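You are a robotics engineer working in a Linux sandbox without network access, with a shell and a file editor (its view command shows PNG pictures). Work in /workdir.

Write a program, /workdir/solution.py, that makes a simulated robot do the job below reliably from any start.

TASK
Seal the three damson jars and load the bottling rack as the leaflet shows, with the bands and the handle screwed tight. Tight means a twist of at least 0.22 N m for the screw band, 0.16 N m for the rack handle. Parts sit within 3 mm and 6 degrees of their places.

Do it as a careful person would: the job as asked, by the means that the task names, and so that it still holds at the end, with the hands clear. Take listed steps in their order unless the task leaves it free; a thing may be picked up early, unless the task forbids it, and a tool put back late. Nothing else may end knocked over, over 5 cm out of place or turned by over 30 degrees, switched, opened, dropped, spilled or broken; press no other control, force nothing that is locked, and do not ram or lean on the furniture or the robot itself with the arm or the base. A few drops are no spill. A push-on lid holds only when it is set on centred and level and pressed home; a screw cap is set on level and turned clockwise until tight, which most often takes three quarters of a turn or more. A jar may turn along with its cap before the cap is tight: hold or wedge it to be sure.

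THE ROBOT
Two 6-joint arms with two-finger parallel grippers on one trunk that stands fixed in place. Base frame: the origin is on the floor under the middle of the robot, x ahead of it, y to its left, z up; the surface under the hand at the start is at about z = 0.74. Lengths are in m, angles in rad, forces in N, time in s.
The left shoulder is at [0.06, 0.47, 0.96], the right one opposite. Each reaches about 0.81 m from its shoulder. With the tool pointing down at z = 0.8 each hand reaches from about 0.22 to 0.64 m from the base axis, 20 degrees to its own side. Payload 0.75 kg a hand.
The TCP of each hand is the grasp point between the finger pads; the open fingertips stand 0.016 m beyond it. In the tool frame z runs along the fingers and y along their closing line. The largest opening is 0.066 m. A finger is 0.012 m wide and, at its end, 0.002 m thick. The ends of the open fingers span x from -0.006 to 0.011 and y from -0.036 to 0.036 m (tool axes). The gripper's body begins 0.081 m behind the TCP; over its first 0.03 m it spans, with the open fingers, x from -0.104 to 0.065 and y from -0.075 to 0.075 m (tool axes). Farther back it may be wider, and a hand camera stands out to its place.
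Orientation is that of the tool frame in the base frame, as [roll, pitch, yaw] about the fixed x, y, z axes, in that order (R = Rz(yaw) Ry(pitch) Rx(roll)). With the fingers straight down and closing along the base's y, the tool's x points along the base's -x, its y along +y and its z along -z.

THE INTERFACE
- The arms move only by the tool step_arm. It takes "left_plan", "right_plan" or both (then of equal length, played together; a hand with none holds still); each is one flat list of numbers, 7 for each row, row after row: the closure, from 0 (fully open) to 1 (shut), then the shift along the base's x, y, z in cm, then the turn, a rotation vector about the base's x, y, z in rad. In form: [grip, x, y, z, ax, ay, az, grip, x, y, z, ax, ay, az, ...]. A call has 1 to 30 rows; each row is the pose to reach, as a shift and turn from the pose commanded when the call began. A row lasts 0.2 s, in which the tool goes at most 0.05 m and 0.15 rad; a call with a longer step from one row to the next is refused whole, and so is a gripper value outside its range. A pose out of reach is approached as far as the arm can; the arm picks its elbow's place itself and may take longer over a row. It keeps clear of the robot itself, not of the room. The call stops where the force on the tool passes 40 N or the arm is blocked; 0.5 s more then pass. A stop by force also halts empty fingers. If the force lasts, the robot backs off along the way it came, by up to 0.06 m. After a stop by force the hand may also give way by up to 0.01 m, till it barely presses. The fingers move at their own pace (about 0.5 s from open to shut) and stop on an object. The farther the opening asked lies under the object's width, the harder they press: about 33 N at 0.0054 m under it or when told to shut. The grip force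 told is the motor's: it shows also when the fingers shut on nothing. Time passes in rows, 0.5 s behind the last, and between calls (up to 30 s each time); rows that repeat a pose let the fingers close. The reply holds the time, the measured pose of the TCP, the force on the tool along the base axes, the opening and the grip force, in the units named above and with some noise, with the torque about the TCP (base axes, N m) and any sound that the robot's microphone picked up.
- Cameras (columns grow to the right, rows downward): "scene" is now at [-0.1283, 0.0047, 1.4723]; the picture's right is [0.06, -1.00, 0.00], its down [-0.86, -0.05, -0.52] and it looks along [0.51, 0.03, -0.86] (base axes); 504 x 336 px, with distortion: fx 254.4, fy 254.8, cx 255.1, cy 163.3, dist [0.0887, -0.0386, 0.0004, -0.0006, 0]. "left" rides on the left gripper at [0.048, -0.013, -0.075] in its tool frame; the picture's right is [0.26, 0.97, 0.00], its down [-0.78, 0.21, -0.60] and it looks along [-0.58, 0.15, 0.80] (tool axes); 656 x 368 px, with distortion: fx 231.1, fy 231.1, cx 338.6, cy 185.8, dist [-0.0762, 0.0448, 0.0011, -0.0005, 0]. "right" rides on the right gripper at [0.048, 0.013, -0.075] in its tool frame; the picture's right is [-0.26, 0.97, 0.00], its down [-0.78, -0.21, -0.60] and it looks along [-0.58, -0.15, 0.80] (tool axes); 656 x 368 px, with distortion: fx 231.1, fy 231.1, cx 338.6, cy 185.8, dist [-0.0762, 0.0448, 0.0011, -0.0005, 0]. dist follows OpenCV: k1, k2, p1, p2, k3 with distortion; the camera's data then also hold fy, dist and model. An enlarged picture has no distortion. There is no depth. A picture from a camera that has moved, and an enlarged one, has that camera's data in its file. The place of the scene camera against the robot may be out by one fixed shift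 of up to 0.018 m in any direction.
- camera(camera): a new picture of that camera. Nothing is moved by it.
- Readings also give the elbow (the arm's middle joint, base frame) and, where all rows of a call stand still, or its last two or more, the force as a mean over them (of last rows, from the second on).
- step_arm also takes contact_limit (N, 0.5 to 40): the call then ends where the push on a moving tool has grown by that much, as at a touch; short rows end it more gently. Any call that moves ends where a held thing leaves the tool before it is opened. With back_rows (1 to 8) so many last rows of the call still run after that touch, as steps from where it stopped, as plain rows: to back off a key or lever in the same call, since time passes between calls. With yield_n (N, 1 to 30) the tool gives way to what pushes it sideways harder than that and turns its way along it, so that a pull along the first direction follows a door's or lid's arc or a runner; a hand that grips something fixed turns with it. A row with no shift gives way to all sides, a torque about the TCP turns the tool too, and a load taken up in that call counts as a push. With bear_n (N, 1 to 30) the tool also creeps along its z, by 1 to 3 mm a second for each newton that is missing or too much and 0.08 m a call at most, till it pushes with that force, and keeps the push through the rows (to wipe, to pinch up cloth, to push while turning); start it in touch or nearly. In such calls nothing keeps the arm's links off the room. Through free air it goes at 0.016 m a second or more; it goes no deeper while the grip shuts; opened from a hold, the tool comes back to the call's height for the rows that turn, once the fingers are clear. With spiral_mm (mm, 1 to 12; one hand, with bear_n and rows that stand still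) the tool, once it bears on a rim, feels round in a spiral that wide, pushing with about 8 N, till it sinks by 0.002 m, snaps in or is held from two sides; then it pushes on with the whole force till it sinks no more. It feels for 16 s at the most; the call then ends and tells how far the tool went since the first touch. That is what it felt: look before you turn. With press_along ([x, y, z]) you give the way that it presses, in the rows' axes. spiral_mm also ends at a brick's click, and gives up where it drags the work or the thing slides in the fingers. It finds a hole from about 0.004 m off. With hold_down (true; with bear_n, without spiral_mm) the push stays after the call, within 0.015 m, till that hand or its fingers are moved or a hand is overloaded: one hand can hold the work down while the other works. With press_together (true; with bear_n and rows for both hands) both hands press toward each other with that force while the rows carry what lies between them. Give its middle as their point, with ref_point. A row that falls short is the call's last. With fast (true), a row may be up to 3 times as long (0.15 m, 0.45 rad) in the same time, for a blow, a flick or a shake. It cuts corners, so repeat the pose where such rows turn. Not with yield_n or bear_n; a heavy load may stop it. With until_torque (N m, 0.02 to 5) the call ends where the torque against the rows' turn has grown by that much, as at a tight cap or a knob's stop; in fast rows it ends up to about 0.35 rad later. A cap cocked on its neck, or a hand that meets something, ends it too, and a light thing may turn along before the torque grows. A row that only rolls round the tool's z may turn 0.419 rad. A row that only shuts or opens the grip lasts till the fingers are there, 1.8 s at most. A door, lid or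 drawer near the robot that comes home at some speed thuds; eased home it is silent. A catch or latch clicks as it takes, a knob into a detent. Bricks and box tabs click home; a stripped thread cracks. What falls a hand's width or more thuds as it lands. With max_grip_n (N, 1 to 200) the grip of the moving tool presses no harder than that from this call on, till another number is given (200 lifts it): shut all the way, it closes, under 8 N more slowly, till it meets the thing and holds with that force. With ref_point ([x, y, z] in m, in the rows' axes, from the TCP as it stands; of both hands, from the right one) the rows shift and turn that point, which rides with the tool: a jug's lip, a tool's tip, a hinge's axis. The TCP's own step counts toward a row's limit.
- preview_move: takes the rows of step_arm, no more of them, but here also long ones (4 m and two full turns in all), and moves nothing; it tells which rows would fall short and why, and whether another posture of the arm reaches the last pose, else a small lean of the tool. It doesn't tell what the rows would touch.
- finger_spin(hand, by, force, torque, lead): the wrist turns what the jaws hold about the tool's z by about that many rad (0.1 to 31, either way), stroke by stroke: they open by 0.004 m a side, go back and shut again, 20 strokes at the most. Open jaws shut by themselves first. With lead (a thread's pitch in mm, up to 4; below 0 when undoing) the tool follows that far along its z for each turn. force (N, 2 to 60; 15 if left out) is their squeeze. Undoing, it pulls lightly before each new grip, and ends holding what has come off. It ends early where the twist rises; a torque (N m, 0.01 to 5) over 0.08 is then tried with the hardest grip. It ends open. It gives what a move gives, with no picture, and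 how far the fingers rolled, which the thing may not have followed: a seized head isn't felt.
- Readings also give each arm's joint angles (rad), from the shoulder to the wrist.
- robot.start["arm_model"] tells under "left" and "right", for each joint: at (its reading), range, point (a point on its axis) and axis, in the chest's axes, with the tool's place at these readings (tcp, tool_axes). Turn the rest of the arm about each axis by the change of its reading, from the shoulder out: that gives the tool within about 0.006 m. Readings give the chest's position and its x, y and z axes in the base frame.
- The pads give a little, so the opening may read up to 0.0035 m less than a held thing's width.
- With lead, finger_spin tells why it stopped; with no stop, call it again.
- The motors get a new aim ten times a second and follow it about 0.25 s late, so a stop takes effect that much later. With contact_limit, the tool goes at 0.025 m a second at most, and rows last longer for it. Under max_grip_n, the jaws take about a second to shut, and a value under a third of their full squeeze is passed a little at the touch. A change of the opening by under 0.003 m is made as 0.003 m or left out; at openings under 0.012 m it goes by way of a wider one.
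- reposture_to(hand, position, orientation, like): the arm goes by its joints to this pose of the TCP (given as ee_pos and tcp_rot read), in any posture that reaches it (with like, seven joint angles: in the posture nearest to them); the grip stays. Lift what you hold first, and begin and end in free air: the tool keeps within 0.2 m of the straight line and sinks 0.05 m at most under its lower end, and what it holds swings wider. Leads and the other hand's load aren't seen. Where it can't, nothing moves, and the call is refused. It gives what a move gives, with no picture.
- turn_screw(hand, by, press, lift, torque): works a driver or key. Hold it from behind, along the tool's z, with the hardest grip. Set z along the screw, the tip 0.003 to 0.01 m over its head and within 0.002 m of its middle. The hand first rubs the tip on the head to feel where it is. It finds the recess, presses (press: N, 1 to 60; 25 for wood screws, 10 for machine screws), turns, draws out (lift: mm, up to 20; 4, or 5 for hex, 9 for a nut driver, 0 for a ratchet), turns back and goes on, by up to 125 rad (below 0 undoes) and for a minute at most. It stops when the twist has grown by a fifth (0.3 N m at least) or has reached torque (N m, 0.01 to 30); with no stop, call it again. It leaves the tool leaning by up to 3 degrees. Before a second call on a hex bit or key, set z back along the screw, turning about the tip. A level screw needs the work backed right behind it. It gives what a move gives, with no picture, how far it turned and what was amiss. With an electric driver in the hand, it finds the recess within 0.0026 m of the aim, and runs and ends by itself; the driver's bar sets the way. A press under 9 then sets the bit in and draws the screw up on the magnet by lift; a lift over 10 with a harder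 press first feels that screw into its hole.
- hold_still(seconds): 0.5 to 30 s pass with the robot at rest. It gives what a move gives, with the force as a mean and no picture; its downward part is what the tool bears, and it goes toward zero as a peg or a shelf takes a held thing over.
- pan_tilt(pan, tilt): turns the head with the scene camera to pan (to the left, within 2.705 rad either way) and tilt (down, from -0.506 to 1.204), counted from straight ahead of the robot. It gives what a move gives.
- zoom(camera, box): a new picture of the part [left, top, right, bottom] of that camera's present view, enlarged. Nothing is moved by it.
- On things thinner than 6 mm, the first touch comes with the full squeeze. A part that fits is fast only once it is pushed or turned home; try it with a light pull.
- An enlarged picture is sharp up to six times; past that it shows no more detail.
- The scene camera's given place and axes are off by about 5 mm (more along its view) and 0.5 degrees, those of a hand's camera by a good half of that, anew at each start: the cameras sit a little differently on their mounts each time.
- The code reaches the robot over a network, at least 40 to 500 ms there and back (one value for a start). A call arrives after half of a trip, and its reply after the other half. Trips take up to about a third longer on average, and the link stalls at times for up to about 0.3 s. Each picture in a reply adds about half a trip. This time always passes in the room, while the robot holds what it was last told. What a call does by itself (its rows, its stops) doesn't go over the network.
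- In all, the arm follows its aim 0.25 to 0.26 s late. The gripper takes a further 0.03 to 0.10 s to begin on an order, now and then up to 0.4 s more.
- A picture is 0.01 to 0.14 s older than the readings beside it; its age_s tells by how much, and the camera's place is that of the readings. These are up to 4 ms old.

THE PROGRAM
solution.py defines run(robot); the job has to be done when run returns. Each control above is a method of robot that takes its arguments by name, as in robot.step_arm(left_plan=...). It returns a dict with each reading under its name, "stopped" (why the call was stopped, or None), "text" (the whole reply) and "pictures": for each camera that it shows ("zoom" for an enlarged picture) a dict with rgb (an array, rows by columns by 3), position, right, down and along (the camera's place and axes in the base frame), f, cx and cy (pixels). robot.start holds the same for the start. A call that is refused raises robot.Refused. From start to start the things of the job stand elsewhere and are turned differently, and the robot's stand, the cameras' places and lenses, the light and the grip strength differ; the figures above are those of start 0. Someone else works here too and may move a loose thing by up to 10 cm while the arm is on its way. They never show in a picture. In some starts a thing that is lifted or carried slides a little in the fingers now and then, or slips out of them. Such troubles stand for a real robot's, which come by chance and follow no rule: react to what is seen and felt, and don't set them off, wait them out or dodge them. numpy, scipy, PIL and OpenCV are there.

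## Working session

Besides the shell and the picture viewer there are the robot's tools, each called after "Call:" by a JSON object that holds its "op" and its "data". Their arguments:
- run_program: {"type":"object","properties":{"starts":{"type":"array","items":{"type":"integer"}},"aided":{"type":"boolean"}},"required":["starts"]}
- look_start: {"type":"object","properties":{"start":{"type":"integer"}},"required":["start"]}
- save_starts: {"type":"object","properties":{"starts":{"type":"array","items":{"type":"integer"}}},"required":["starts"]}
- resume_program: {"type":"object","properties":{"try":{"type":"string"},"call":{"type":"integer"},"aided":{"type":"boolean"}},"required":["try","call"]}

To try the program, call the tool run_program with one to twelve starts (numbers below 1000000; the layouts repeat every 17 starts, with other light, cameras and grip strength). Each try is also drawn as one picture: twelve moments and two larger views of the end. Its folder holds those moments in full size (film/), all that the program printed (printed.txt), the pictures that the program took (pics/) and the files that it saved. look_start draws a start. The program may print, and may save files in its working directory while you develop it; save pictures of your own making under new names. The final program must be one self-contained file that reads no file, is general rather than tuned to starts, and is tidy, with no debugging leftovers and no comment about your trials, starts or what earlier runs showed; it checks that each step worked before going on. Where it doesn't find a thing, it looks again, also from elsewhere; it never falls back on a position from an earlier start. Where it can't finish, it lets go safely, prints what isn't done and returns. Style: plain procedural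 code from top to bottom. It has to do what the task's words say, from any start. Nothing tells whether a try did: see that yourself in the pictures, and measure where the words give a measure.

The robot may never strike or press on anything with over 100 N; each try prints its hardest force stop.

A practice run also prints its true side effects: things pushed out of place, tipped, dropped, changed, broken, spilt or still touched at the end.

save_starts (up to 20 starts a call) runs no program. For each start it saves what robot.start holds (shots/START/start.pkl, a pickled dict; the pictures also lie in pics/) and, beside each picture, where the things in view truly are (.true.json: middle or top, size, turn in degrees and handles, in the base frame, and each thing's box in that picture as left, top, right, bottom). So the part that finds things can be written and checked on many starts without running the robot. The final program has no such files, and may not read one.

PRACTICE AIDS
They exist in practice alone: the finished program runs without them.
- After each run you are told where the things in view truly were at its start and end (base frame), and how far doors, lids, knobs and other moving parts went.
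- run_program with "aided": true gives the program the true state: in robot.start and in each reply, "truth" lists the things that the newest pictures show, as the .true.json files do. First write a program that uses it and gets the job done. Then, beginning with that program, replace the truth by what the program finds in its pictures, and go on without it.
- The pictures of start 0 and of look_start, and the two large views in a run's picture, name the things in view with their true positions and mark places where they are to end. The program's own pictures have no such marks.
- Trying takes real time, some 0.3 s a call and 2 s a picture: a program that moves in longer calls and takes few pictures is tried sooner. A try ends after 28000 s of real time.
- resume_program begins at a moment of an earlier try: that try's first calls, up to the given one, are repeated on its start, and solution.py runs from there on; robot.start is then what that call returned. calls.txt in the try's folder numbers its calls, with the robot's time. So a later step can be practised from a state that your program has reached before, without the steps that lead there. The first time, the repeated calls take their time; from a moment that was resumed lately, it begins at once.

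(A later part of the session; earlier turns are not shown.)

```bash
cd /workdir && cat src/d_motion.py src/e_space.py src/f_look.py
```

```text
# ---------------------------------------------------------------- moving the arms

WORLD = {"parts": [], "boxes": {}, "mishaps": []}
# The joints are springs with friction: N m per rad, and the sag and half dead band in rad (per m of gravity lever).
STIFFNESS = np.array([43.0, 265.0, 227.0, 10.6, 37.1, 10.4])
SAG = np.array([0.0, 0.076, 0.04, 0.45, 0.45, 0.0])
DEAD_BAND = np.array([0.002, 0.008, 0.0065, 0.003, 0.0045, 0.003])
BAND_PER_SAG = np.array([0.0, 0.53, 0.4, 0.0, 0.0, 0.0])
SHOULDER_LAG = 0.08  # further behind its command than this, the shoulder has no torque left to lift the arm
JOINT_SCATTER = np.array([0.0013, 0.0018, 0.0027, 0.0025, 0.0025, 0.0022])
FAR_OFF = np.array([0.025, 0.04, 0.04, 0.05, 0.05, 0.05])
NO_PUSH = np.zeros(6)


def read_pose(reply, hand):
    return np.array(reply[hand + "_ee_pos"]), Rotation.from_euler("xyz", reply[hand + "_tcp_rot"]).as_matrix()


def take_readings(reply):
    """Note the jaws' openings and the joint angles; these come in coarse steps, so the tool's pose refines them."""
    for hand, arm in ARM.items():
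        if hand + "_ee_pos" in reply:
            rough, weights = np.delete(reply[hand + "_joint angles"], 2), np.array([6, 6, 6, 0.6, 0.6, 0.6])
            (p, R), (p0, R0) = read_pose(reply, hand), forward(hand, rough)
            J, miss = weights[:, None] * jacobian(hand, rough), weights * np.r_[p - p0, turn_of(R @ R0.T)]
            arm["q"] = rough + np.linalg.solve(J.T @ J + np.eye(6), J.T @ miss)
            arm["width"] = reply[hand + "_gripper_width"]


def order(name, **arguments):
    try:
        reply = getattr(WORLD["robot"], name)(**arguments)
    except WORLD["robot"].Refused as refusal:
        raise RuntimeError(f"{name} was refused: {refusal}") from None
    take_readings(reply)
    return reply


def jacobian(hand, q, point=(0.0, 0.0, 0.0)):
    """How a point of the tool shifts, and the tool turns, with each joint."""
    p, R, axes, points = chain(hand, q)
    return np.vstack([np.cross(axes, p + R @ point - points).T, axes.T])


def aim_for(hand, q, way, push=NO_PUSH):
    """The command that leaves the readings at q, each joint coming its way (1, -1, 0), while the tool exerts push."""
    arm = ARM[hand]
    sag = SAG * gravity_levers(q) - jacobian(hand, q).T @ (push + np.r_[0, 0, arm["weight"], 0, 0, 0]) / STIFFNESS
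    return q - sag - arm["sag"] + way * (DEAD_BAND + BAND_PER_SAG * np.abs(sag) + arm["band"])


def send(hand, aims, **options):
    """Command joint angles one after the other, a row each; steps too long for a row are divided."""
    arm, poses, last = ARM[hand], [], ARM[hand]["aim"]
    for aim in aims:
        a, b = forward(hand, last), forward(hand, aim)
        n = int(max(norm(b[0] - a[0]) / 0.042, norm(turn_of(b[1] @ a[1].T)) / 0.135)) + 1
        poses += [last + (aim - last) * (i + 1) / n for i in range(n)]
        last = aim
    while poses:
        start, plan = forward(hand, arm["aim"]), []
        for aim in poses[:30]:
            p, R = forward(hand, aim)
            plan += [arm["closure"], *(100 * (p - start[0])), *turn_of(R @ start[1].T)]
        reply = order("step_arm", **{hand + "_plan": [float(x) for x in plan]}, **options)
        arm["aim"], poses = poses[:30][-1], poses[30:]
        trouble = reply["stopped"] or any("out of reach" in key for key in reply)
        if trouble:
            arm["aim"], arm["lost"] = aim_for(hand, arm["q"], 0), True
            raise RuntimeError(f"the {hand} arm was stopped: {reply['stopped'] or 'out of reach'}")
    return reply


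def recover_command(hand):
    """After a stop the arm's command is not known; give it an absolute one where it stands."""
    arm = ARM[hand]
    aim = aim_for(hand, np.clip(arm["q"], JOINT_MIN, JOINT_MAX), 0)
    p, R = forward(hand, aim)
    order("reposture_to", hand=hand, position=p.tolist(), orientation=Rotation.from_matrix(R).as_euler("xyz").tolist(),
          like=np.insert(aim, 2, 0.0).tolist())
    arm["aim"], arm["lost"] = aim, False


def drive(hand, path, push=NO_PUSH, free=True, **options):
    """Lead the readings through the joint angles of path. In free air, the miss teaches the arm's sag and friction."""
    arm = ARM[hand]
    at, way, run, aims = arm["q"].copy(), np.zeros(6), np.zeros(6), []
    for q in path:
        step = np.where(np.abs(q - at) > 0.0005, q - at, 0)
        run = np.where(step * run < 0, 0, run) + step
        way = np.sign(run)
        if not aims:
            aims.append(aim_for(hand, at, 0.8 * way, push))
        spare = SHOULDER_LAG - (at - aim_for(hand, at, -1, push))[1]
        rows = int(max(0.0, -step[1]) / max(0.01, 1.4 * spare)) + 1
        aims += [aim_for(hand, at + step * (i + 1) / rows, way, push) for i in range(rows)]
        at = at + step
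    reply = send(hand, aims + [aims[-1], aim_for(hand, at, 0, push)], **options)
    if free and (np.abs(arm["q"] - at) > FAR_OFF).any():
        arm["lost"] = True
        raise RuntimeError(f"the {hand} arm has not got where it was sent")
    if free:
        miss = np.clip(arm["q"] - at, -0.01, 0.01) * (np.abs(run) > 0.004)
        arm["sag"] = np.clip(arm["sag"] + 0.2 * miss, -0.015, 0.015)
        arm["band"] = np.clip(arm["band"] - 0.1 * way * miss, -0.5 * DEAD_BAND, DEAD_BAND)
    return reply


def reachable(hand, pose):
    q = joints_for(hand, pose)
    if q is None:
        raise RuntimeError(f"the {hand} arm cannot reach there")
    return q


def between(a, b, share):
    """The pose this share of the way from a to b."""
    return a[0] + share * (b[0] - a[0]), turn(share * turn_of(b[1] @ a[1].T)) @ a[1]


def line_to(hand, pose, step):
    """Joint angles along the straight way from the fingers' present pose."""
    start = tool_pose(hand)
    n = int(max(norm(pose[0] - start[0]) / step, norm(turn_of(pose[1] @ start[1].T)) / 0.1)) + 1
    path = [joints_for(hand, between(start, pose, (i + 1) / n)) for i in range(n - 1)]
    return [q for q in path if q is not None] + [reachable(hand, pose)]


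def glide(hand, pose, step=0.012, **options):
    return drive(hand, line_to(hand, pose, step), **options)


def settle(hand, pose, point, slack, tries=6, up=UP):
    """Bring a point of the tool to within slack (m along x, y and up, and rad) of its place in pose.

    Every joint that moves adds its own scatter, so each try moves those that give it the best chance.
    """
    goal, scale = pose[0] + pose[1] @ point, np.diag(1 / np.r_[slack, slack[3], 3 * slack[3]])
    scale[:2, 2] = -up[:2] / slack[:2]
    for attempt in range(tries + 1):
        q, now = ARM[hand]["q"], tool_pose(hand)
        miss = scale @ np.r_[goal - now[0] - now[1] @ point, turn_of(pose[1] @ now[1].T)]
        if norm(miss) < 1 + 0.7 * attempt / tries or attempt == tries:
            return norm(miss)
        J, choices = scale @ jacobian(hand, q, point), []
        for pick in range(1, 64):
            used = np.array([pick >> j & 1 for j in range(6)], bool)
            step = np.zeros(6)
            step[used] = np.linalg.solve(J[:, used].T @ J[:, used] + 100 * np.eye(used.sum()), J[:, used].T @ miss)
            rest, spread = miss - J @ step, (J * used * JOINT_SCATTER ** 2) @ J.T + 0.3 * np.eye(6)
            choices.append((rest @ np.linalg.solve(spread, rest) + np.linalg.slogdet(spread)[1], step))
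        drive(hand, [q + min(choices, key=lambda choice: choice[0])[1]])


def set_jaws(hand, width, force=200):
    """Open the jaws to a width, or with width 0 shut them with no more than this force; gives the opening."""
    ARM[hand]["closure"] = float(np.clip(1 - width / MAX_OPENING, 0, 1))
    send(hand, [ARM[hand]["aim"]] * (3 if width else 5), max_grip_n=force)
    return ARM[hand]["width"]


def start_arms(robot):
    WORLD["robot"] = robot
    for hand in SIDE:
        lens = read_view(robot.start["pictures"][hand])
        mount = compose(invert(read_pose(robot.start, hand)), lens["pose"])
        ARM[hand] = {"lens": lens, "mount": mount, "fingers": invert(mount), "errors": np.zeros(24), "closure": 0.0,
                     "sag": np.zeros(6), "band": np.zeros(6), "weight": 0.0, "lost": True, "held": None}
    take_readings(robot.start)
    for hand in SIDE:
        recover_command(hand)


# ---------------------------------------------------------------- free space

PAD = 0.0023  # the middle of the fingertips lies this far along the tool's x
TIP = 0.016
DECK = (np.array([-0.1, 0.0, 0.7]), EYE), np.array([0.272, 0.8, 0.135])
WALL = (np.array([0.4, -0.82, 1.0]), EYE), np.array([1.0, 0.2, 1.0])
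PARK = np.array([0.0, -0.28, 1.85, 0.0, 1.57, 0.0])


def finger_section(back, width, side):
    """The corners of a finger's cross-section this far (mm) behind its tip, in the tool's frame."""
    return [(x / 1e3, side * (width / 2 + y / 1e3), TIP - back / 1e3)
            for x in (-2.6 - 0.385 * back, 7.1 + 0.25 * back) for y in (0.1 * back, min(1.7 + 0.5 * back, 27))]


def hand_spheres(width):
    """Spheres (x, y, z, radius in the tool's frame) that cover the gripper, its camera and the wrist."""
    spheres = []
    for side in (-1, 1):
        for back in (0, 4, 9, 15, 22, 30, 39, 49, 60, 72):
            a, b, c, d = np.array(finger_section(back, width, side))
            spheres += [(*p, 0.0) for p in (a, b, c, d, (a + c) / 2, (b + d) / 2)]
    body = [(0, y, -85, 23) for y in (-56, -28, 0, 28, 56)] + [(52, y, -82, 17) for y in (-14, 14)]
    body += [(30, 0, -95, 22), (-50, 0, -110, 29), (-80, 0, -112, 31)] + [(0, 0, z, 38) for z in (-120, -160, -200)]
    return np.vstack([spheres, np.array(body) / 1e3])


def part_spheres(kind):
    """Points over a part's outside, as spheres of no size in its own frame."""
    rims = [r * heading(a) + z * UP for _, _, _, r, z0, z1, _ in SHAPE[kind]
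            for z in np.linspace(z0, z1, int((z1 - z0) / 0.015) + 2)
            for a in np.linspace(0, 2 * np.pi, 12 if r > 0.01 else 4, endpoint=False)]
    return np.column_stack([rims, np.zeros(len(rims))])


def carried(pose, spheres):
    return np.column_stack([pose[0] + spheres[:, :3] @ pose[1].T, spheres[:, 3]])


def gap_to_part(spheres, kind, pose):
    """The least distance from the spheres to a part; below zero they are in it."""
    P = (spheres[:, :3] - pose[0]) @ pose[1]
    x, y, r_in, r_out, z0, z1 = np.array([t[:6] for t in SHAPE[kind]]).T[:, :, None]
    r = np.hypot(P[:, 0] - x, P[:, 1] - y)
    dr, dz = np.maximum(r - r_out, np.where(r_in > 0.01, r_in - r, -1)), np.maximum(z0 - P[:, 2], P[:, 2] - z1)
    outside = np.hypot(np.maximum(dr, 0), np.maximum(dz, 0))
    return float((outside + np.minimum(np.maximum(dr, dz), 0) - spheres[:, 3]).min())


def gap_to_box(spheres, pose, half):
    d = np.abs((spheres[:, :3] - pose[0]) @ pose[1]) - half
    return float((np.linalg.norm(np.maximum(d, 0), axis=1) + np.minimum(d.max(1), 0) - spheres[:, 3]).min())


def gap_to_boxes(spheres, *names):
    return min([1.0] + [gap_to_box(spheres, *box) for name in names for box in WORLD["boxes"].get(name, ())])


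def gap(spheres, skip=(), enough=0.03):
    """The least distance, up to enough, from the spheres to the things on the table and the room around it."""
    low, high = spheres[:, :3].min(0) - 0.04 - enough, spheres[:, :3].max(0) + 0.04 + enough
    gaps = [enough, gap_to_box(spheres, *DECK), gap_to_box(spheres, *WALL), gap_to_boxes(spheres, *WORLD["boxes"])]
    for part in WORLD["parts"]:
        p = part["pose"][0]
        if not part.get("hand") and not any(part is other for other in skip):
            if (p > low - SIZE[part["kind"]]).all() and (p < high + SIZE[part["kind"]]).all():
                gaps.append(gap_to_part(spheres, part["kind"], part["pose"]))
    return min(gaps)


def headroom(spheres):
    return float((spheres[:, 2] - spheres[:, 3]).min()) - TABLE


def arm_spheres(hand, q, tool_spheres):
    """Spheres over the forearm and all that the tool carries, at readings q."""
    elbow, wrist = chain(hand, q)[3][2:4]
    forearm = [(*(elbow + share * (wrist - elbow)), 0.04) for share in (0.0, 0.25, 0.5, 0.75)]
    return np.vstack([carried(tool_pose(hand, q), tool_spheres), forearm])


def tool_spheres(hand):
    """The gripper as it is, with the part it holds."""
    spheres, part = hand_spheres(ARM[hand]["width"]), ARM[hand]["held"]
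    return spheres if part is None else np.vstack([spheres, carried(part["grip"], part_spheres(part["kind"]))])


def raised(hand, q, height):
    """Joint angles that lift the tool straight up, or where that is out of reach, by the shoulder."""
    pose = tool_pose(hand, q)
    higher = joints_for(hand, shifted(pose, height * UP))
    if higher is not None and np.abs(higher - q).max() < 0.8:
        return higher
    return q - np.array([0, height / max(0.25, norm((pose[0] - SHOULDER[hand])[:2])), 0, 0, 0, 0])


def upright(hand, q):
    """Joint angles like q at which a jar in the hand is upright."""
    part = ARM[hand]["held"]
    if part is None or part["kind"] != "jar":
        return q
    p, R = tool_pose(hand, q)
    level = joints_for(hand, (p, swing(R @ part["grip"][1][:, 2], UP) @ R))
    return level if level is not None and np.abs(level - q).max() < 1.0 else q


def joint_path(hand, stations):
    """Steps of a row's length from one set of joint angles to the next."""
    path = []
    for a, b in zip(stations, stations[1:]):
        n = int(max(norm(forward(hand, b)[0] - forward(hand, a)[0]) / 0.03, np.abs(b - a).max() / 0.12)) + 1
        path += [upright(hand, a + (b - a) * (i + 1) / n) for i in range(n)]
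    return path


def climb(hand, q, level):
    """Joint angles from q straight up, step by step, till the tool is at this level over the table."""
    way = [q]
    while tool_pose(hand, way[-1])[0][2] < TABLE + level and len(way) < 16:
        way.append(raised(hand, way[-1], 0.025))
    return way


def travel(hand, goal):
    """Take the arm to joint angles goal, over whatever stands in the way."""
    if ARM[hand]["lost"]:
        recover_command(hand)
    start, spheres, best = ARM[hand]["q"], tool_spheres(hand), (-np.inf, None)

    def room(q):
        around = arm_spheres(hand, q, spheres)
        return min(gap(around), headroom(around))

    ends = [(tool_pose(hand, q)[0], min(room(q), 0.02) - 0.002) for q in (start, goal)]
    for level in (0.0, 0.06, 0.1, 0.14, 0.18, 0.22, 0.26, 0.3, 0.34):
        up, down = climb(hand, start, level), climb(hand, goal, level)[::-1]
        path = joint_path(hand, up + up[1:][-1:] + down[:-1][:1] + down)
        rooms = np.array([room(q) for q in path])
        needs = [min([0.02] + [need + 0.3 * norm((tool_pose(hand, q)[0] - p)[:2]) for p, need in ends]) for q in path]
        spare = (rooms - needs).min()
        if spare > best[0] and rooms.min() > min(ends[0][1], ends[1][1], 0.006) - 0.003:
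            best = spare, path
        if spare >= 0:
            break
    if best[1] is None:
        raise RuntimeError(f"no free way for the {hand} arm")
    drive(hand, best[1])


def park(hand):
    goal = upright(hand, PARK)
    if np.abs(ARM[hand]["q"] - goal).max() > 0.1:
        travel(hand, goal)


# ---------------------------------------------------------------- looking with the hands' cameras

SIGHT = unit([-0.25, 0.0, 0.97])  # a line of sight, in the tool's axes, that passes well clear of the fingers


def hand_view(hand, points=None):
    """A picture from a hand's camera, enlarged to the points if any, with the camera's true pose and the fingers masked."""
    arm = ARM[hand]
    if points is None:
        view = read_view(order("camera", camera=hand)["pictures"][hand])
    else:
        box = zoom_box(dict(arm["lens"], pose=camera_pose(hand, arm["q"])), points)
        view = read_view(order("zoom", camera=hand, box=box)["pictures"]["zoom"])
    q = inverse(hand, compose(view["pose"], invert(arm["mount"])))
    arm["q"] = view["q"] = q if q is not None and np.abs(q - arm["q"]).max() < 0.05 else arm["q"]
    view.update(pose=camera_pose(hand, view["q"]), tool=tool_pose(hand, view["q"]), hand=hand)
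    mask_fingers(view, arm["width"])
    return view


def zoom_box(lens, points):
    """The part of a camera's picture, of the same proportions, that holds the points."""
    whole = np.array(lens["rgb"].shape[1::-1], float)
    pixels = np.clip(project(lens, points), 0, whole)
    half = whole / 2 * np.clip((np.ptp(pixels, axis=0) / whole).max(), 0.2, 1)
    centre = np.clip((pixels.min(0) + pixels.max(0)) / 2, half, whole - half)
    return np.r_[centre - half, centre + half].round().tolist()


def surroundings(kind, pose, margin):
    """Points around a part, a margin away from it."""
    points = carried(pose, part_spheres(kind))[:, :3]
    return np.vstack([points + margin * d for d in np.vstack([EYE, -EYE])])


def mask_fingers(view, width):
    mask = np.zeros(view["mask"].shape, np.uint8)
    p, R = view["tool"]
    for side in (-1, 1):
        for near, far in ((0, 15), (15, 30), (30, 44), (44, 52), (52, 64), (64, 75)):
            corners = np.array(finger_section(near, width, side) + finger_section(far, width, side))
            corners[:, 0] *= np.where(corners[:, 2] < -0.03, 1.15, 1)
            pixels = np.clip(project(view, p + corners @ R.T), -4000, 4000).astype(np.int32)
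            cv2.fillConvexPoly(mask, cv2.convexHull(pixels), 1)
    rim = int(0.006 * view["fx"]) + 2
    view["mask"] = cv2.dilate(mask, np.ones((2 * rim + 1, 2 * rim + 1), np.uint8)) > 0


def finger_edges(width):
    """Points on the fingers' outlines near their tips, with tangents and outward directions, in the tool's frame."""
    rows = []
    for s in (-1, 1):
        front, back = np.array([0.0071, s * width / 2, TIP]), np.array([-0.0026, s * width / 2, TIP])
        for start, along, outward, n in ((front, back - front, (0, -s, 1), 8),
                                         (front + [0, s * 0.0017, 0], (0.0042, s * 0.0079, -0.0196), (1, s, 1), 12),
                                         (back, (-0.0101, s * 0.0028, -0.0264), (-1, -s, 0), 12)):
            rows += [np.r_[start + np.array(along) * (i + 1) / (n + 1), unit(along), unit(outward)] for i in range(n)]
    return np.split(np.array(rows), 3, axis=1)


def calibrate_fingers(hand, views):
    """Find where the open fingers lie from the camera, which sits a little off its given place."""
    arm, centre = ARM[hand], TIP * UP
    P, tangent, outward = finger_edges(arm["width"])
    views = [dict(view, pose=arm["mount"], mask=np.zeros_like(view["mask"])) for view in views]

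    def edges_at(motion):
        p, R = moved((np.zeros(3), EYE), centre, motion)
        return [(view, -np.ones(3) / 3, p + P @ R.T) + image_edges(view, p + P @ R.T, tangent @ R.T, outward @ R.T)
                for view in views]

    fit = refine(edges_at, centre, [0.004] * 3 + [0.004] * 3, np.zeros(6), 0.006)
    if fit["good"] < 0.5:
        raise RuntimeError(f"the {hand} fingers are not seen")
    arm["fingers"] = compose(invert(arm["mount"]), moved((np.zeros(3), EYE), centre, fit["motion"]))


def viewpoints(hand, target, distance, height, tries=200):
    """Joint angles from which a hand's camera sees the target at this distance, the gripper staying this high."""
    random, found, spheres = np.random.default_rng(0), [], tool_spheres(hand)
    outward = np.arctan2(*(target - SHOULDER[hand])[1::-1])
    for veer, lean, spin in random.uniform([-0.7, -0.5, -1.6], [0.7, 0.8, 1.6], (tries, 3)):
        R = rz(outward + veer) @ ry(-lean) @ rz(spin) @ DOWN
        q = joints_for(hand, (target - R @ (distance * SIGHT + ARM[hand]["mount"][0]), R), 0.06)
        if q is not None:
            around = arm_spheres(hand, q, spheres)
            if headroom(around) > height and gap(around) > 0.025:
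                found.append(q)
    return found


def rack_sighting(hand, view, search):
    """The rack's pose in the camera's frame, with the weights (a 6 by 6 root of information) of its errors; or None."""
    fit = align([view], [("rack", WORLD["rack"]["pose"])], [0.03] * 3 + [0.08] * 3, search, reach=0.003,
                roll=0.1 if search > 0.02 else 0.0)
    if fit["good"] < 0.4 or fit["count"] < 80:
        return None
    axes = np.kron(np.eye(2), view["pose"][1])
    scatter = np.linalg.inv(axes.T @ fit["info"] @ axes + np.eye(6)) + np.diag([0.0003 ** 2] * 3 + [0.002 ** 2] * 3)
    return hand, view["q"], compose(invert(view["pose"]), fit["pose"]), np.linalg.cholesky(np.linalg.inv(scatter)).T


def solve_errors(sightings):
    """The arms' errors and the rack's place that explain all sightings best."""
    p, R = WORLD["rack"]["pose"]

    def unpack(x):
        errors = {hand: x[3 + 24 * i:27 + 24 * i] * ERROR_SPREAD for i, hand in enumerate(SIDE)}
        return errors, (p + [0.03 * x[0], 0.03 * x[1], 0], rz(0.2 * x[2]) @ R)

    def misses(x):
        (errors, rack), out = unpack(x), [x]
        for hand, q, seen, weights in sightings:
            expected = compose(invert(camera_pose(hand, q, errors[hand])), rack)
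            out.append(weights @ np.r_[middle("rack", expected) - middle("rack", seen),
                                       cv2.Rodrigues(expected[1] @ seen[1].T)[0].ravel()])
        return np.concatenate(out)

    start = np.concatenate([np.zeros(3)] + [ARM[hand]["errors"] / ERROR_SPREAD for hand in SIDE])
    best = least_squares(misses, start, max_nfev=4)
    best = least_squares(misses, best.x, loss="soft_l1", f_scale=2.0, max_nfev=6)
    errors, WORLD["rack"]["pose"] = unpack(best.x)
    for hand in SIDE:
        ARM[hand]["errors"] = errors[hand]
    return np.abs(best.fun[51:]).reshape(-1, 6).mean(1)


def calibrate_arm(hand, sightings):
    """Look at the rack from postures far apart and learn where the arm's camera and fingers truly are."""
    target, views, visited = middle("rack", WORLD["rack"]["pose"]), [], []
    choices = viewpoints(hand, target, 0.29, 0.14) + viewpoints(hand, target, 0.23, 0.125)
    for _ in range(min(12, len(choices))):
        seen = sum(sighting[0] == hand for sighting in sightings)
        if seen == 7:
            break
        if seen:
            q = max(choices, key=lambda q: min(norm((q - other) * [3, 2, 2, 1, 1.5, 0.6]) for other in visited))
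        else:
            q = sorted(choices, key=lambda q: abs(q[3]) + abs(q[5]) - q[4])[len(visited)]
        visited.append(q)
        travel(hand, q)
        view = hand_view(hand)
        views.append(view)
        if len(views) <= 3:
            calibrate_fingers(hand, views)
            view["tool"] = tool_pose(hand, view["q"])
            mask_fingers(view, ARM[hand]["width"])
        sighting = rack_sighting(hand, view, 0.05 if seen < 3 else 0.02)
        if sighting:
            sightings.append(sighting)
            solve_errors(sightings)
    if sum(sighting[0] == hand for sighting in sightings) < 4:
        raise RuntimeError(f"the {hand} camera does not find the rack")
    park(hand)


def table_grid(step, height=0.0):
    """Points over the part of the table that the arms can work on."""
    x, y = np.meshgrid(np.arange(0.19, 0.77, step), np.arange(-0.6, 0.69, step))
    return np.dstack([x, y, np.full_like(x, TABLE + height)])


def joined_view(camera, lens, points, times):
    """Enlarged pictures of all the points, put together into one; lens is a plain picture from that camera."""
    whole, pixels = np.array(lens["rgb"].shape[1::-1], float), project(lens, points)
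    pixels = pixels[((pixels > 0) & (pixels < whole)).all(1)]
    size, low, high = whole / times, pixels.min(0), pixels.max(0)
    counts, tiles = np.ceil((high - low) / (size - 5)).astype(int), []
    for cell in np.ndindex(*counts):
        corner = np.clip((low + high - size) / 2 + (cell - (counts - 1) / 2) * (size - 5), 0, whole - size)
        if ((pixels > corner + 3) & (pixels < corner + size - 3)).all(1).any():
            tiles.append(order("zoom", camera=camera, box=np.r_[corner, corner + size].tolist())["pictures"]["zoom"])
    f = times * lens["fx"]
    spans = [(np.array([[0, 0], tile["rgb"].shape[1::-1]]) - [tile["cx"], tile["cy"]]) * f / tile["f"] for tile in tiles]
    centre = -np.min(spans, axis=(0, 1))
    cols, rows = (np.max(spans, axis=(0, 1)) + centre).astype(int)
    rgb, filled = np.zeros((rows, cols, 3), np.uint8), np.zeros((rows, cols), bool)
    for tile, span in zip(tiles, spans):
        warp = np.column_stack([np.eye(2) * f / tile["f"], span[0] + centre])
        inside = cv2.warpAffine(np.ones(tile["rgb"].shape[:2], np.float32), warp, (cols, rows)) > 0.999
        laid, shared = cv2.warpAffine(np.asarray(tile["rgb"]), warp, (cols, rows)), inside & filled
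        gain = (rgb[shared].sum(0) + 1.0) / (laid[shared].sum(0) + 1.0)
        rgb[inside] = np.minimum(gain * laid[inside], 255)
        filled |= inside
    view = read_view(dict(tiles[-1], rgb=rgb, f=f, fy=f, cx=centre[0], cy=centre[1]))
    view["mask"] = cv2.dilate(np.uint8(~filled), np.ones((9, 9), np.uint8)) > 0
    return view


def scene_view():
    """The whole table, enlarged, from the head."""
    for hand in SIDE:
        park(hand)
    lens = read_view(order("camera", camera="scene")["pictures"]["scene"])
    return joined_view("scene", lens, np.vstack([*table_grid(0.02), *table_grid(0.02, 0.11)]), 5)
```

```bash
cd /workdir && cat src/g_find.py
```

```text
# ---------------------------------------------------------------- finding things on the table

COUNT = {"jar": 3, "handle": 1, "band": 3, "lid": 3, "ring": 3, "thermometer": 1}
# What gives a part away: how high up its axis that lies (mm), its radius (mm), the least share of that disc that shows
# it, and how far (mm) the part may then be from there.
CLUE = {"rack": (20, 70, 0.05, 50), "jar": (46, 28, 0.2, 32), "handle": (115, 17, 0.4, 14), "band": (11, 28, 0.1, 24),
        "lid": (5, 24, 0.15, 22), "ring": (1, 26, 0.05, 24), "thermometer": (70, 30, 0.04, 38)}
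# The tilts (degrees) in which those may lie that do not simply stand.
TILTS = {"ring": (0, 15, 30, 45, 60, 75), "handle": (0, 70, 80, 90, 100, 110),
         "thermometer": (0, 55, 67, 78, 92, 106, 125, 145, 163, 180)}


def mask_robot(view):
    """Mask what the robot's deck and arms cover."""
    rows, cols = view["mask"].shape
    u, v = np.meshgrid((np.arange(cols) - view["cx"]) / view["fx"], (np.arange(rows) - view["cy"]) / view["fy"])
    eye, R = view["pose"]
    ahead, down = R[0, 0] * u + R[0, 1] * v + R[0, 2], -(R[2, 0] * u + R[2, 1] * v + R[2, 2])
    edge = DECK[0][0] + DECK[1] + 0.004
    for z in (edge[2], TABLE):
        view["mask"] |= (eye[0] - edge[0]) * down + (eye[2] - z) * ahead < 0
    mask = np.uint8(view["mask"])
    for hand in () if "tool" in view else SIDE:
        for *centre, radius in arm_spheres(hand, ARM[hand]["q"], tool_spheres(hand)):
            pixel = np.clip(project(view, centre), -9e3, 9e3).astype(int).tolist()
            cv2.circle(mask, pixel, int((1.2 * radius + 0.015) / pixel_size(view, np.array(centre))), 1, -1)
    view["mask"] = mask > 0


def colours(view):
    """For each thing that has a colour of its own, where the view shows it; the table's colour is the measure."""
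    if "colours" not in view:
        pixels = project(view, table_grid(0.01))
        table = np.median(sample(view["log"], pixels)[in_view(view, pixels)], axis=0)
        r, g, b = np.moveaxis(view["log"] - table, 2, 0)
        red, yellow, dark = r - g, g - b, r + g + b < -2.4
        view["colours"] = {"ring": (red > 0.45) & (yellow > 0.15), "band": (red < 0.35) & (yellow > 0.52),
                           "lid": (red < -0.12) & (red - 0.6 * yellow < -0.14) & ~dark,
                           "jar": dark & (red - yellow > 0.08) & (yellow < 0.1),
                           "handle": dark & (red - yellow < 0.08) & (yellow < 0.1),
                           "wood": (red > 0.1) & (red < 0.4) & (yellow > 0.16) & (yellow < 0.5)}
    return view["colours"]


def silhouette(view, parts, grow=0.0):
    """The pixels that the parts (kind and pose) cover, with a margin in m."""
    mask = np.zeros(view["mask"].shape, np.uint8)
    circle = np.array([heading(a) for a in np.arange(16) * np.pi / 8])
    for kind, (p, R) in parts:
        for x, y, r_in, r_out, z0, z1, _ in SHAPE[kind]:
            rims = p + np.vstack([[x, y, z] + (r_out + grow) * circle for z in (z0 - grow, z1 + grow)]) @ R.T
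            if ((rims - view["pose"][0]) @ view["pose"][1][:, 2]).min() > 0.02:
                cv2.fillConvexPoly(mask, cv2.convexHull(np.clip(project(view, rims), -9e3, 9e3).astype(np.int32)), 1)
    return mask > 0


def known(*kinds):
    return [(part["kind"], part["pose"]) for part in WORLD["parts"] if part["kind"] in kinds and not part.get("hand")]


def lattice(x, y, z):
    return np.stack(np.meshgrid(x, y, z), -1).reshape(-1, 3) / 1e3


def scan(view, evidence, on, off, yaws, ahead=0.0):
    """The place and turn on the table where a thing's points `on` see most evidence and `off` least, and how well."""
    points, weights = np.vstack([on, off]), np.r_[np.full(len(on), 1 / len(on)), np.full(len(off), -1 / len(off))]
    places = table_grid(0.01).reshape(-1, 3) + [ahead, 0, 0]
    for blur in (6, 2):
        image, tried = cv2.GaussianBlur(np.float32(evidence & ~view["mask"]), (0, 0), blur), []
        for yaw in yaws:
            scores = sample(image, project(view, places[:, None] + points @ rz(yaw).T)) @ weights
            tried.append((scores.max(), yaw, places[scores.argmax()]))
        score, yaw, place = max(tried, key=lambda trial: trial[0])
        places = place + lattice(np.arange(-14, 15, 2), np.arange(-14, 15, 2), 0)
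        yaws = yaw + np.radians(np.arange(-8, 8.1, 1))
    return (place, rz(yaw)), score


def boxes(pose, *spans):
    """Boxes (pose and half size) from their corners in mm in a thing's frame."""
    return [(compose(pose, (np.add(low, high) / 2e3, EYE)), np.subtract(high, low) / 2e3) for low, high in spans]


def mask_leaflet(view):
    """Mask the leaflet, whose drawings look like parts, but not the jars that stand in front of it."""
    for (p, R), half in WORLD["boxes"].get("leaflet", ())[:1]:
        face = p + (half + 0.004) * lattice(-1e3, [-1e3, 1e3], np.linspace(-1e3, 1e3, 9)) @ R.T
        face = face[(face - view["pose"][0]) @ view["pose"][1][:, 2] > 0.02]
        if len(face):
            hull = cv2.convexHull(np.clip(project(view, face), -9e3, 9e3).astype(np.int32))
            sheet = cv2.fillConvexPoly(np.zeros(view["mask"].shape, np.uint8), hull, 1) > 0
            n = int(0.01 / pixel_size(view, p)) | 1
            dark = np.uint8(colours(view)["jar"] | colours(view)["handle"])
            blobs = cv2.connectedComponents(cv2.morphologyEx(dark, cv2.MORPH_OPEN, np.ones((n, n), np.uint8)))[1]
            standing = np.uint8(np.isin(blobs, blobs[~sheet & (blobs > 0)]))
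            view["mask"] |= sheet & (cv2.dilate(standing, np.ones((3 * n, 3 * n), np.uint8)) == 0)


def find_leaflet(view):
    """The leaflet leans back from its lower edge and is known by its printed frames."""
    lean, across = ry(np.radians(28)), np.linspace(-190, 190, 14)
    on = np.vstack([lattice(0, across, [8, 99]), lattice(0, [-206, 0, 206], [25, 50, 75, 125])])
    off = np.vstack([lattice(0, across, -14), lattice(0, [-226, -180, -30, 30, 180, 226], [30, 55])])
    edges = np.linalg.norm(edge_field(view, None, 1.0), axis=2) > 0.2
    pose, score = scan(view, edges, on @ lean.T, off @ lean.T, np.radians(np.arange(-24, 25, 3)), 0.25)
    if score > 0.3:
        WORLD["boxes"]["leaflet"] = boxes((pose[0], pose[1] @ lean), ((-2, -212, 0), (12, 212, 300))) \
            + boxes(pose, ((60, -212, 0), (200, 212, 110)))


def find_stands(view):
    """The wooden rest of the rings, and the wooden block with its peg and its socket."""
    wood = colours(view)["wood"] | colours(view)["ring"]
    for name, half, top, socket, others in (
            ("ring rest", 125, 10, np.zeros((0, 3)), [((-125, -12, 0), (125, 12, 18))]),
            ("peg block", 80, 20, lattice(50, [-5, 5], [55, 68]), [((39, -11, 0), (61, 11, 70)), ((-50, -5, 0), (-40, 5, 32))])):
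        rims = [np.vstack([lattice(np.linspace(-half - out, half + out, 8), [-30 - out, 30 + out], [0, top]),
                           lattice([-half - out, half + out], [-10, 10], [0, top])]) for out in (-3, 4)]
        yaws = np.radians(np.arange(0, 360 if len(socket) else 180, 10))
        pose, score = scan(view, wood, np.vstack([rims[0], socket]), rims[1], yaws)
        if score > 0.25:
            WORLD["boxes"][name] = boxes(pose, ((-half, -30, 0), (half, 30, top)), *others)
            rim = project(view, pose[0] + rims[1] @ pose[1].T).astype(np.int32)
            wood = cv2.fillConvexPoly(np.uint8(wood), cv2.convexHull(rim), 0) > 0


def unexplained(view):
    """The view without the coloured things and the edges of all that is known: what is left is bare metal."""
    coloured = np.uint8(sum(colours(view)[kind] for kind in ("ring", "band", "lid", "wood")) > 0)
    mask = cv2.erode(coloured, np.ones((5, 5), np.uint8))
    for kind, pose in known("rack", "lid", "ring"):
        for pixel in seen_edges(view, kind, pose, spacing=2.0)[1]:
            cv2.circle(mask, np.clip(pixel, -9e3, 9e3).astype(int).tolist(), 3, 1, -1)
    plain = {key: value for key, value in view.items() if isinstance(key, str)}
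    return dict(plain, mask=view["mask"] | (mask > 0) | silhouette(view, known("jar", "handle", "band"), 0.002))


def clues(view, kind):
    """Places that look as if a part of this kind, not known yet, might be there; the best first."""
    along, radius, least, reach = np.array(CLUE[kind]) / [1e3, 1e3, 1, 1e3]
    if kind in colours(view):
        others = known("jar", "band", "handle") if kind == "handle" else known(kind)
        evidence = np.float32(colours(view)[kind] & ~silhouette(view, others, 0.004))
    else:
        evidence = np.linalg.norm(edge_field(view, None, 1.5), axis=2)
    grid = table_grid(0.002, min(along, radius))
    pixels = project(view, grid)
    share = cv2.GaussianBlur(sample(evidence, pixels) * in_view(view, pixels), (0, 0), 0.6 * radius / 0.002)
    places = []
    while share.max() > least and len(places) < (10 if kind in colours(view) else 24):
        row, col = np.unravel_index(share.argmax(), share.shape)
        cv2.circle(share, (int(col), int(row)), int(max(1.2 * reach, 1.4 * radius) / 0.002), 0, -1)
        places.append(grid[row, col])
    return places


def attitudes(kind):
    """The turns of a part that are worth trying."""
    if kind == "rack":
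        return [rz(a) for a in np.radians(np.arange(0, 120, 8))]
    step = np.radians(30 if kind == "ring" else 10)
    return [rz(a) @ ry(tilt) for tilt in np.radians(TILTS.get(kind, (0,)))
            for a in np.linspace(0, 2 * np.pi, max(1, round(2 * np.pi * np.sin(tilt) ** 0.5 / step - 0.2)), endpoint=False)]


def resting(kind, R):
    """The height of a part's foot when it rests on the table, turned by R."""
    return TABLE - min(z * R[2, 2] - r * norm(R[:2, 2]) for _, _, _, r, z0, z1, _ in SHAPE[kind] for z in (z0, z1))


def best_shift(views, kind, pose, shifts, stride, covers):
    """The best match (score, pose) of a part after one of the shifts, which are a stride (m) apart."""
    score = 0
    for view in views:
        pixels = max(1.0, stride / pixel_size(view, middle(kind, pose)))
        score += match_shifts(view, [(kind, pose)], shifts, float(f"{pixels:.1g}"), covers, 1.3 * max(pixels, 3.0))
    return score.max() / len(views), shifted(pose, shifts[score.argmax()])


def hunt(views, kind, place, reach, lifts, covers):
    """Try a part in all attitudes round a place, this high (mm) over resting; gives the matches, the best first."""
    steps, found = np.linspace(-1e3 * reach, 1e3 * reach, 19), []
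    shifts, ray = lattice(steps, steps, lifts), unit(place - views[0]["pose"][0])
    for R in attitudes(kind):
        clue = R[:, 2] * CLUE[kind][0] / 1e3
        foot = place + ray * (resting(kind, R) + clue[2] - place[2]) / ray[2] - clue
        score, pose = best_shift(views, kind, (foot, R), shifts, reach / 9, covers)
        found.append((score * (0.4 + norm(cross(ray, R[:, 2])) if kind == "thermometer" else 1), pose))
    return sorted(found, key=lambda match: -match[0])


def polish(views, kind, pose, reach, sway, covers):
    """Fit a part that may be off by reach (m) and may lean by sway (rad) in any direction."""
    while reach > 0.0012:
        steps, leans = np.linspace(-1e3 * reach, 1e3 * reach, 9), np.linspace(-1e3 * sway, 1e3 * sway, 5)
        poses = [moved(pose, middle(kind, pose), np.r_[0, 0, 0, pose[1] @ lean]) for lean in lattice(leans, leans, 0)]
        pose = max((best_shift(views, kind, pose, lattice(steps, steps, steps), reach / 4, covers) for pose in poses),
                   key=lambda match: match[0])[1]
        reach, sway = 0.5 * reach, 0.5 * sway
    return align(views, [(kind, pose)], [0.003] * 3 + [0.05] * 3, 0.0, covers)


def quality(views, kind, fit, covers):
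    """How convincing a fit is: the share of its edges that are found, less for the wrong colours inside them."""
    shares = []
    for view in views:
        inside = silhouette(view, [(kind, fit["pose"])]) & ~view["mask"]
        if kind in colours(view):
            inside &= ~silhouette(view, covers)
            shares.append(colours(view)[kind][inside].sum() / (inside.sum() + 1) / (0.2 if kind in ("ring", "handle") else 0.4))
        else:
            shares.append(1.25 - 2 * sum(colour[inside].sum() for colour in colours(view).values()) / (inside.sum() + 1))
    axis = fit["pose"][1][:, 2]
    if kind == "ring":
        facing = max(abs(unit(fit["centre"] - view["pose"][0]) @ axis) for view in views)
        shares = np.minimum(shares, min(facing / 0.3, 0.9 + 0.1 * axis[2] ** 8))
    return fit["good"] * min(1.0, np.mean(shares), fit["count"] / 40)


def candidates(view, kind):
    """Fits of a part to the view wherever it may be, the most convincing first."""
    covers = known("jar", "handle", "band", "thermometer") if kind in ("band", "lid", "ring") else known("jar")
    searched = unexplained(view) if kind == "thermometer" else view
    matches = [match for place in clues(searched, kind)
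               for match in hunt([searched], kind, place, CLUE[kind][3] / 1e3, [0.0], covers)[:3]]
    if kind not in colours(view):
        matches = sorted(matches, key=lambda match: -match[0])[:15]
    height, sway = (0.004, 0.1) if kind in TILTS else (0.012, 0.03) if kind == "rack" else (0.0003, 0.002)
    spread = [0.01, 0.01, height, sway, sway, 0.1]
    fits = [align([view], [(kind, pose)], spread, 0.0, covers, CLUE[kind][3] / 1e4) for _, pose in matches]
    for fit in fits:
        fit["quality"] = quality([view], kind, fit, covers)
    return sorted(fits, key=lambda fit: -fit["quality"])


def others_than(*skip):
    return [(part["kind"], part["pose"]) for part in WORLD["parts"]
            if not part.get("hand") and not any(part is other for other in skip)]


def inspect(part):
    """Look at a part that may lie in any way from two sides; tells whether it is there."""
    kind, views = part["kind"], []
    target = middle(kind, part["pose"])
    choices = [(hand, q, unit(camera_pose(hand, q)[0] - target)) for hand in SIDE if ARM[hand]["held"] is None
               for q in viewpoints(hand, target, 0.25, 0.115)]
    for _ in range(2 if choices else 0):
        hand, q, way = min(choices, key=lambda c: posture_cost(c[1]) - 2 * c[2][2] - sum(
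            6 * min(0.7, angle(c[2], view["pose"][0] - target)) + (view["hand"] == c[0]) for view in views))
        park(OTHER[hand])
        travel(hand, q)
        views.append(hand_view(hand, target + 1e3 * (HEIGHT[kind] / 2 + 0.04) * lattice([-1, 1], [-1, 1], 0)))
        mask_robot(views[-1])
    if not views:
        return False
    covers = [(other, pose) for other, pose in others_than(part) if other != "ring"]
    clue = part["pose"][0] + part["pose"][1][:, 2] * CLUE[kind][0] / 1e3
    poses = [part["pose"]] + [pose for _, pose in hunt(views, kind, clue, 0.027, np.arange(0, 41, 4), covers)[:4]]
    fits = [polish(views, kind, pose, 0.007, 0.3 if kind == "ring" else 0.12, covers) for pose in poses]
    score, fit = max(((quality(views, kind, fit, covers), fit) for fit in fits), key=lambda pair: pair[0])
    part["pose"] = fit["pose"]
    return score > 0.4


def missing(kind):
    return COUNT[kind] - sum(part["kind"] == kind for part in WORLD["parts"])


def forget(part):
    WORLD["parts"] = [other for other in WORLD["parts"] if other is not part]


def laid_flat(view, pose):
    """A level ring lies on its rest or else on the table, which settles how far along the line of sight it is."""
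    ray = pose[0] - view["pose"][0]
    high, low = (pose[0] + ray * (TABLE + z - pose[0][2]) / ray[2] for z in (0.018, 0.0))
    return high if gap_to_boxes(np.r_[high, 0][None], "ring rest") < 0.012 else low, EYE


def gather(view):
    """Add the missing parts that this view shows."""
    for kind in [kind for kind in COUNT if missing(kind)]:
        tried = [middle(kind, pose) for _, pose in known(kind)]
        for fit in candidates(view, kind):
            apart = all(norm(fit["centre"] - centre) > 1.4 * RADIUS[kind] for centre in tried)
            if missing(kind) and apart and fit["quality"] > (0.5 if kind in ("ring", "thermometer") else 0.33):
                part = {"kind": kind, "pose": fit["pose"]}
                WORLD["parts"].append(part)
                tried.append(fit["centre"])
                if kind == "ring" and abs(fit["pose"][1][2, 2]) > 0.995:
                    part["pose"] = laid_flat(view, fit["pose"])
                elif kind in TILTS and not inspect(part):
                    forget(part)


def sweep():
    """Views from the hands over all of the table, beginning where the robot's deck hides it from the head."""
    for x in (0.27, 0.44, 0.61):
        for hand, y in (("left", 0.5), ("left", 0.22), ("right", -0.08), ("right", -0.38)):
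            target = np.array([x, y, TABLE])
            choices = viewpoints(hand, target, 0.32, 0.15, 400)
            if choices:
                park(OTHER[hand])
                travel(hand, min(choices, key=lambda q: norm(turn_of(tool_pose(hand, q)[1] @ DOWN.T) * [1, 0.6, 1.5])))
                view = hand_view(hand, target + lattice([-100, 100], [-150, 150], 0))
                mask_robot(view)
                mask_leaflet(view)
                yield view


def table_view():
    view = scene_view()
    view["pose"] = compose(WORLD["head error"], view["pose"])
    mask_robot(view)
    WORLD["boxes"].pop("leaflet", None)
    find_leaflet(view)
    mask_leaflet(view)
    return view


def find_rack(view):
    """The rack's pose, from this view or else from the hands."""
    for view in itertools.chain([view], sweep()):
        fits = candidates(view, "rack")
        if fits and fits[0]["quality"] > (0.4 if "rack" in WORLD else 0.5):
            p, R = fits[0]["pose"]
            return np.r_[p[:2], TABLE], rz(np.arctan2(R[1, 0], R[0, 0]))
    raise RuntimeError("the rack is not found")


def move_rack(pose):
    """Take the rack, with all that is on it, to have this pose."""
    change = compose(pose, invert(WORLD["rack"]["pose"]))
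    for part in WORLD["parts"]:
        if part.get("done"):
            part["pose"] = compose(change, part["pose"])


def get_bearings():
    """Find the rack, and by it learn the errors of both arms and of the head's camera."""
    WORLD["head error"], sightings = (np.zeros(3), EYE), []
    WORLD["rack"] = rack = {"kind": "rack", "pose": find_rack(table_view()), "done": True}
    WORLD["parts"] = [rack]
    for hand in SIDE:
        calibrate_arm(hand, sightings)
    view = scene_view()
    mask_robot(view)
    fit = align([view], [("rack", rack["pose"])], [0.015] * 3 + [0.009] * 3, 0.04, reach=0.003)
    if fit["good"] < 0.5:
        raise RuntimeError("the head does not see the rack where the hands did")
    WORLD["head error"] = compose(rack["pose"], invert(fit["pose"]))


def survey():
    """Forget the loose parts that are no longer seen where they were, and look for all that are missing."""
    view, rack = table_view(), WORLD["rack"]
    fit = align([view], [("rack", rack["pose"])], [0.005, 0.005, 0.001, 0.002, 0.002, 0.03], 0.008, others_than(rack))
    if fit["good"] < 0.45 or norm(fit["motion"][:3]) > 0.005:
        p, R = find_rack(view)
        move_rack((p, max((R @ rz(k * 2 * np.pi / 3) for k in range(3)), key=lambda R: R[:, 0] @ rack["pose"][1][:, 0])))
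    find_stands(view)
    for part in [part for part in WORLD["parts"] if not part.get("done") and not part.get("hand")]:
        covers = others_than(part)
        fit = align([view], [(part["kind"], part["pose"])], [0.005, 0.005, 0.0003] + [0.01] * 3, 0.008, covers)
        if quality([view], part["kind"], fit, covers) < 0.35 or norm(fit["motion"][:3]) > 0.009:
            forget(part)
    for view in itertools.chain([view], sweep()):
        gather(view)
        if not any(missing(kind) for kind in COUNT):
            break
    feet = [middle(*part) for part in others_than()] + [box[0][0] for spans in WORLD["boxes"].values() for box in spans]
    WORLD["table"] = cv2.convexHull(np.float32([*WORLD.get("table", ()), *np.array(feet)[:, :2]])).reshape(-1, 2)
```

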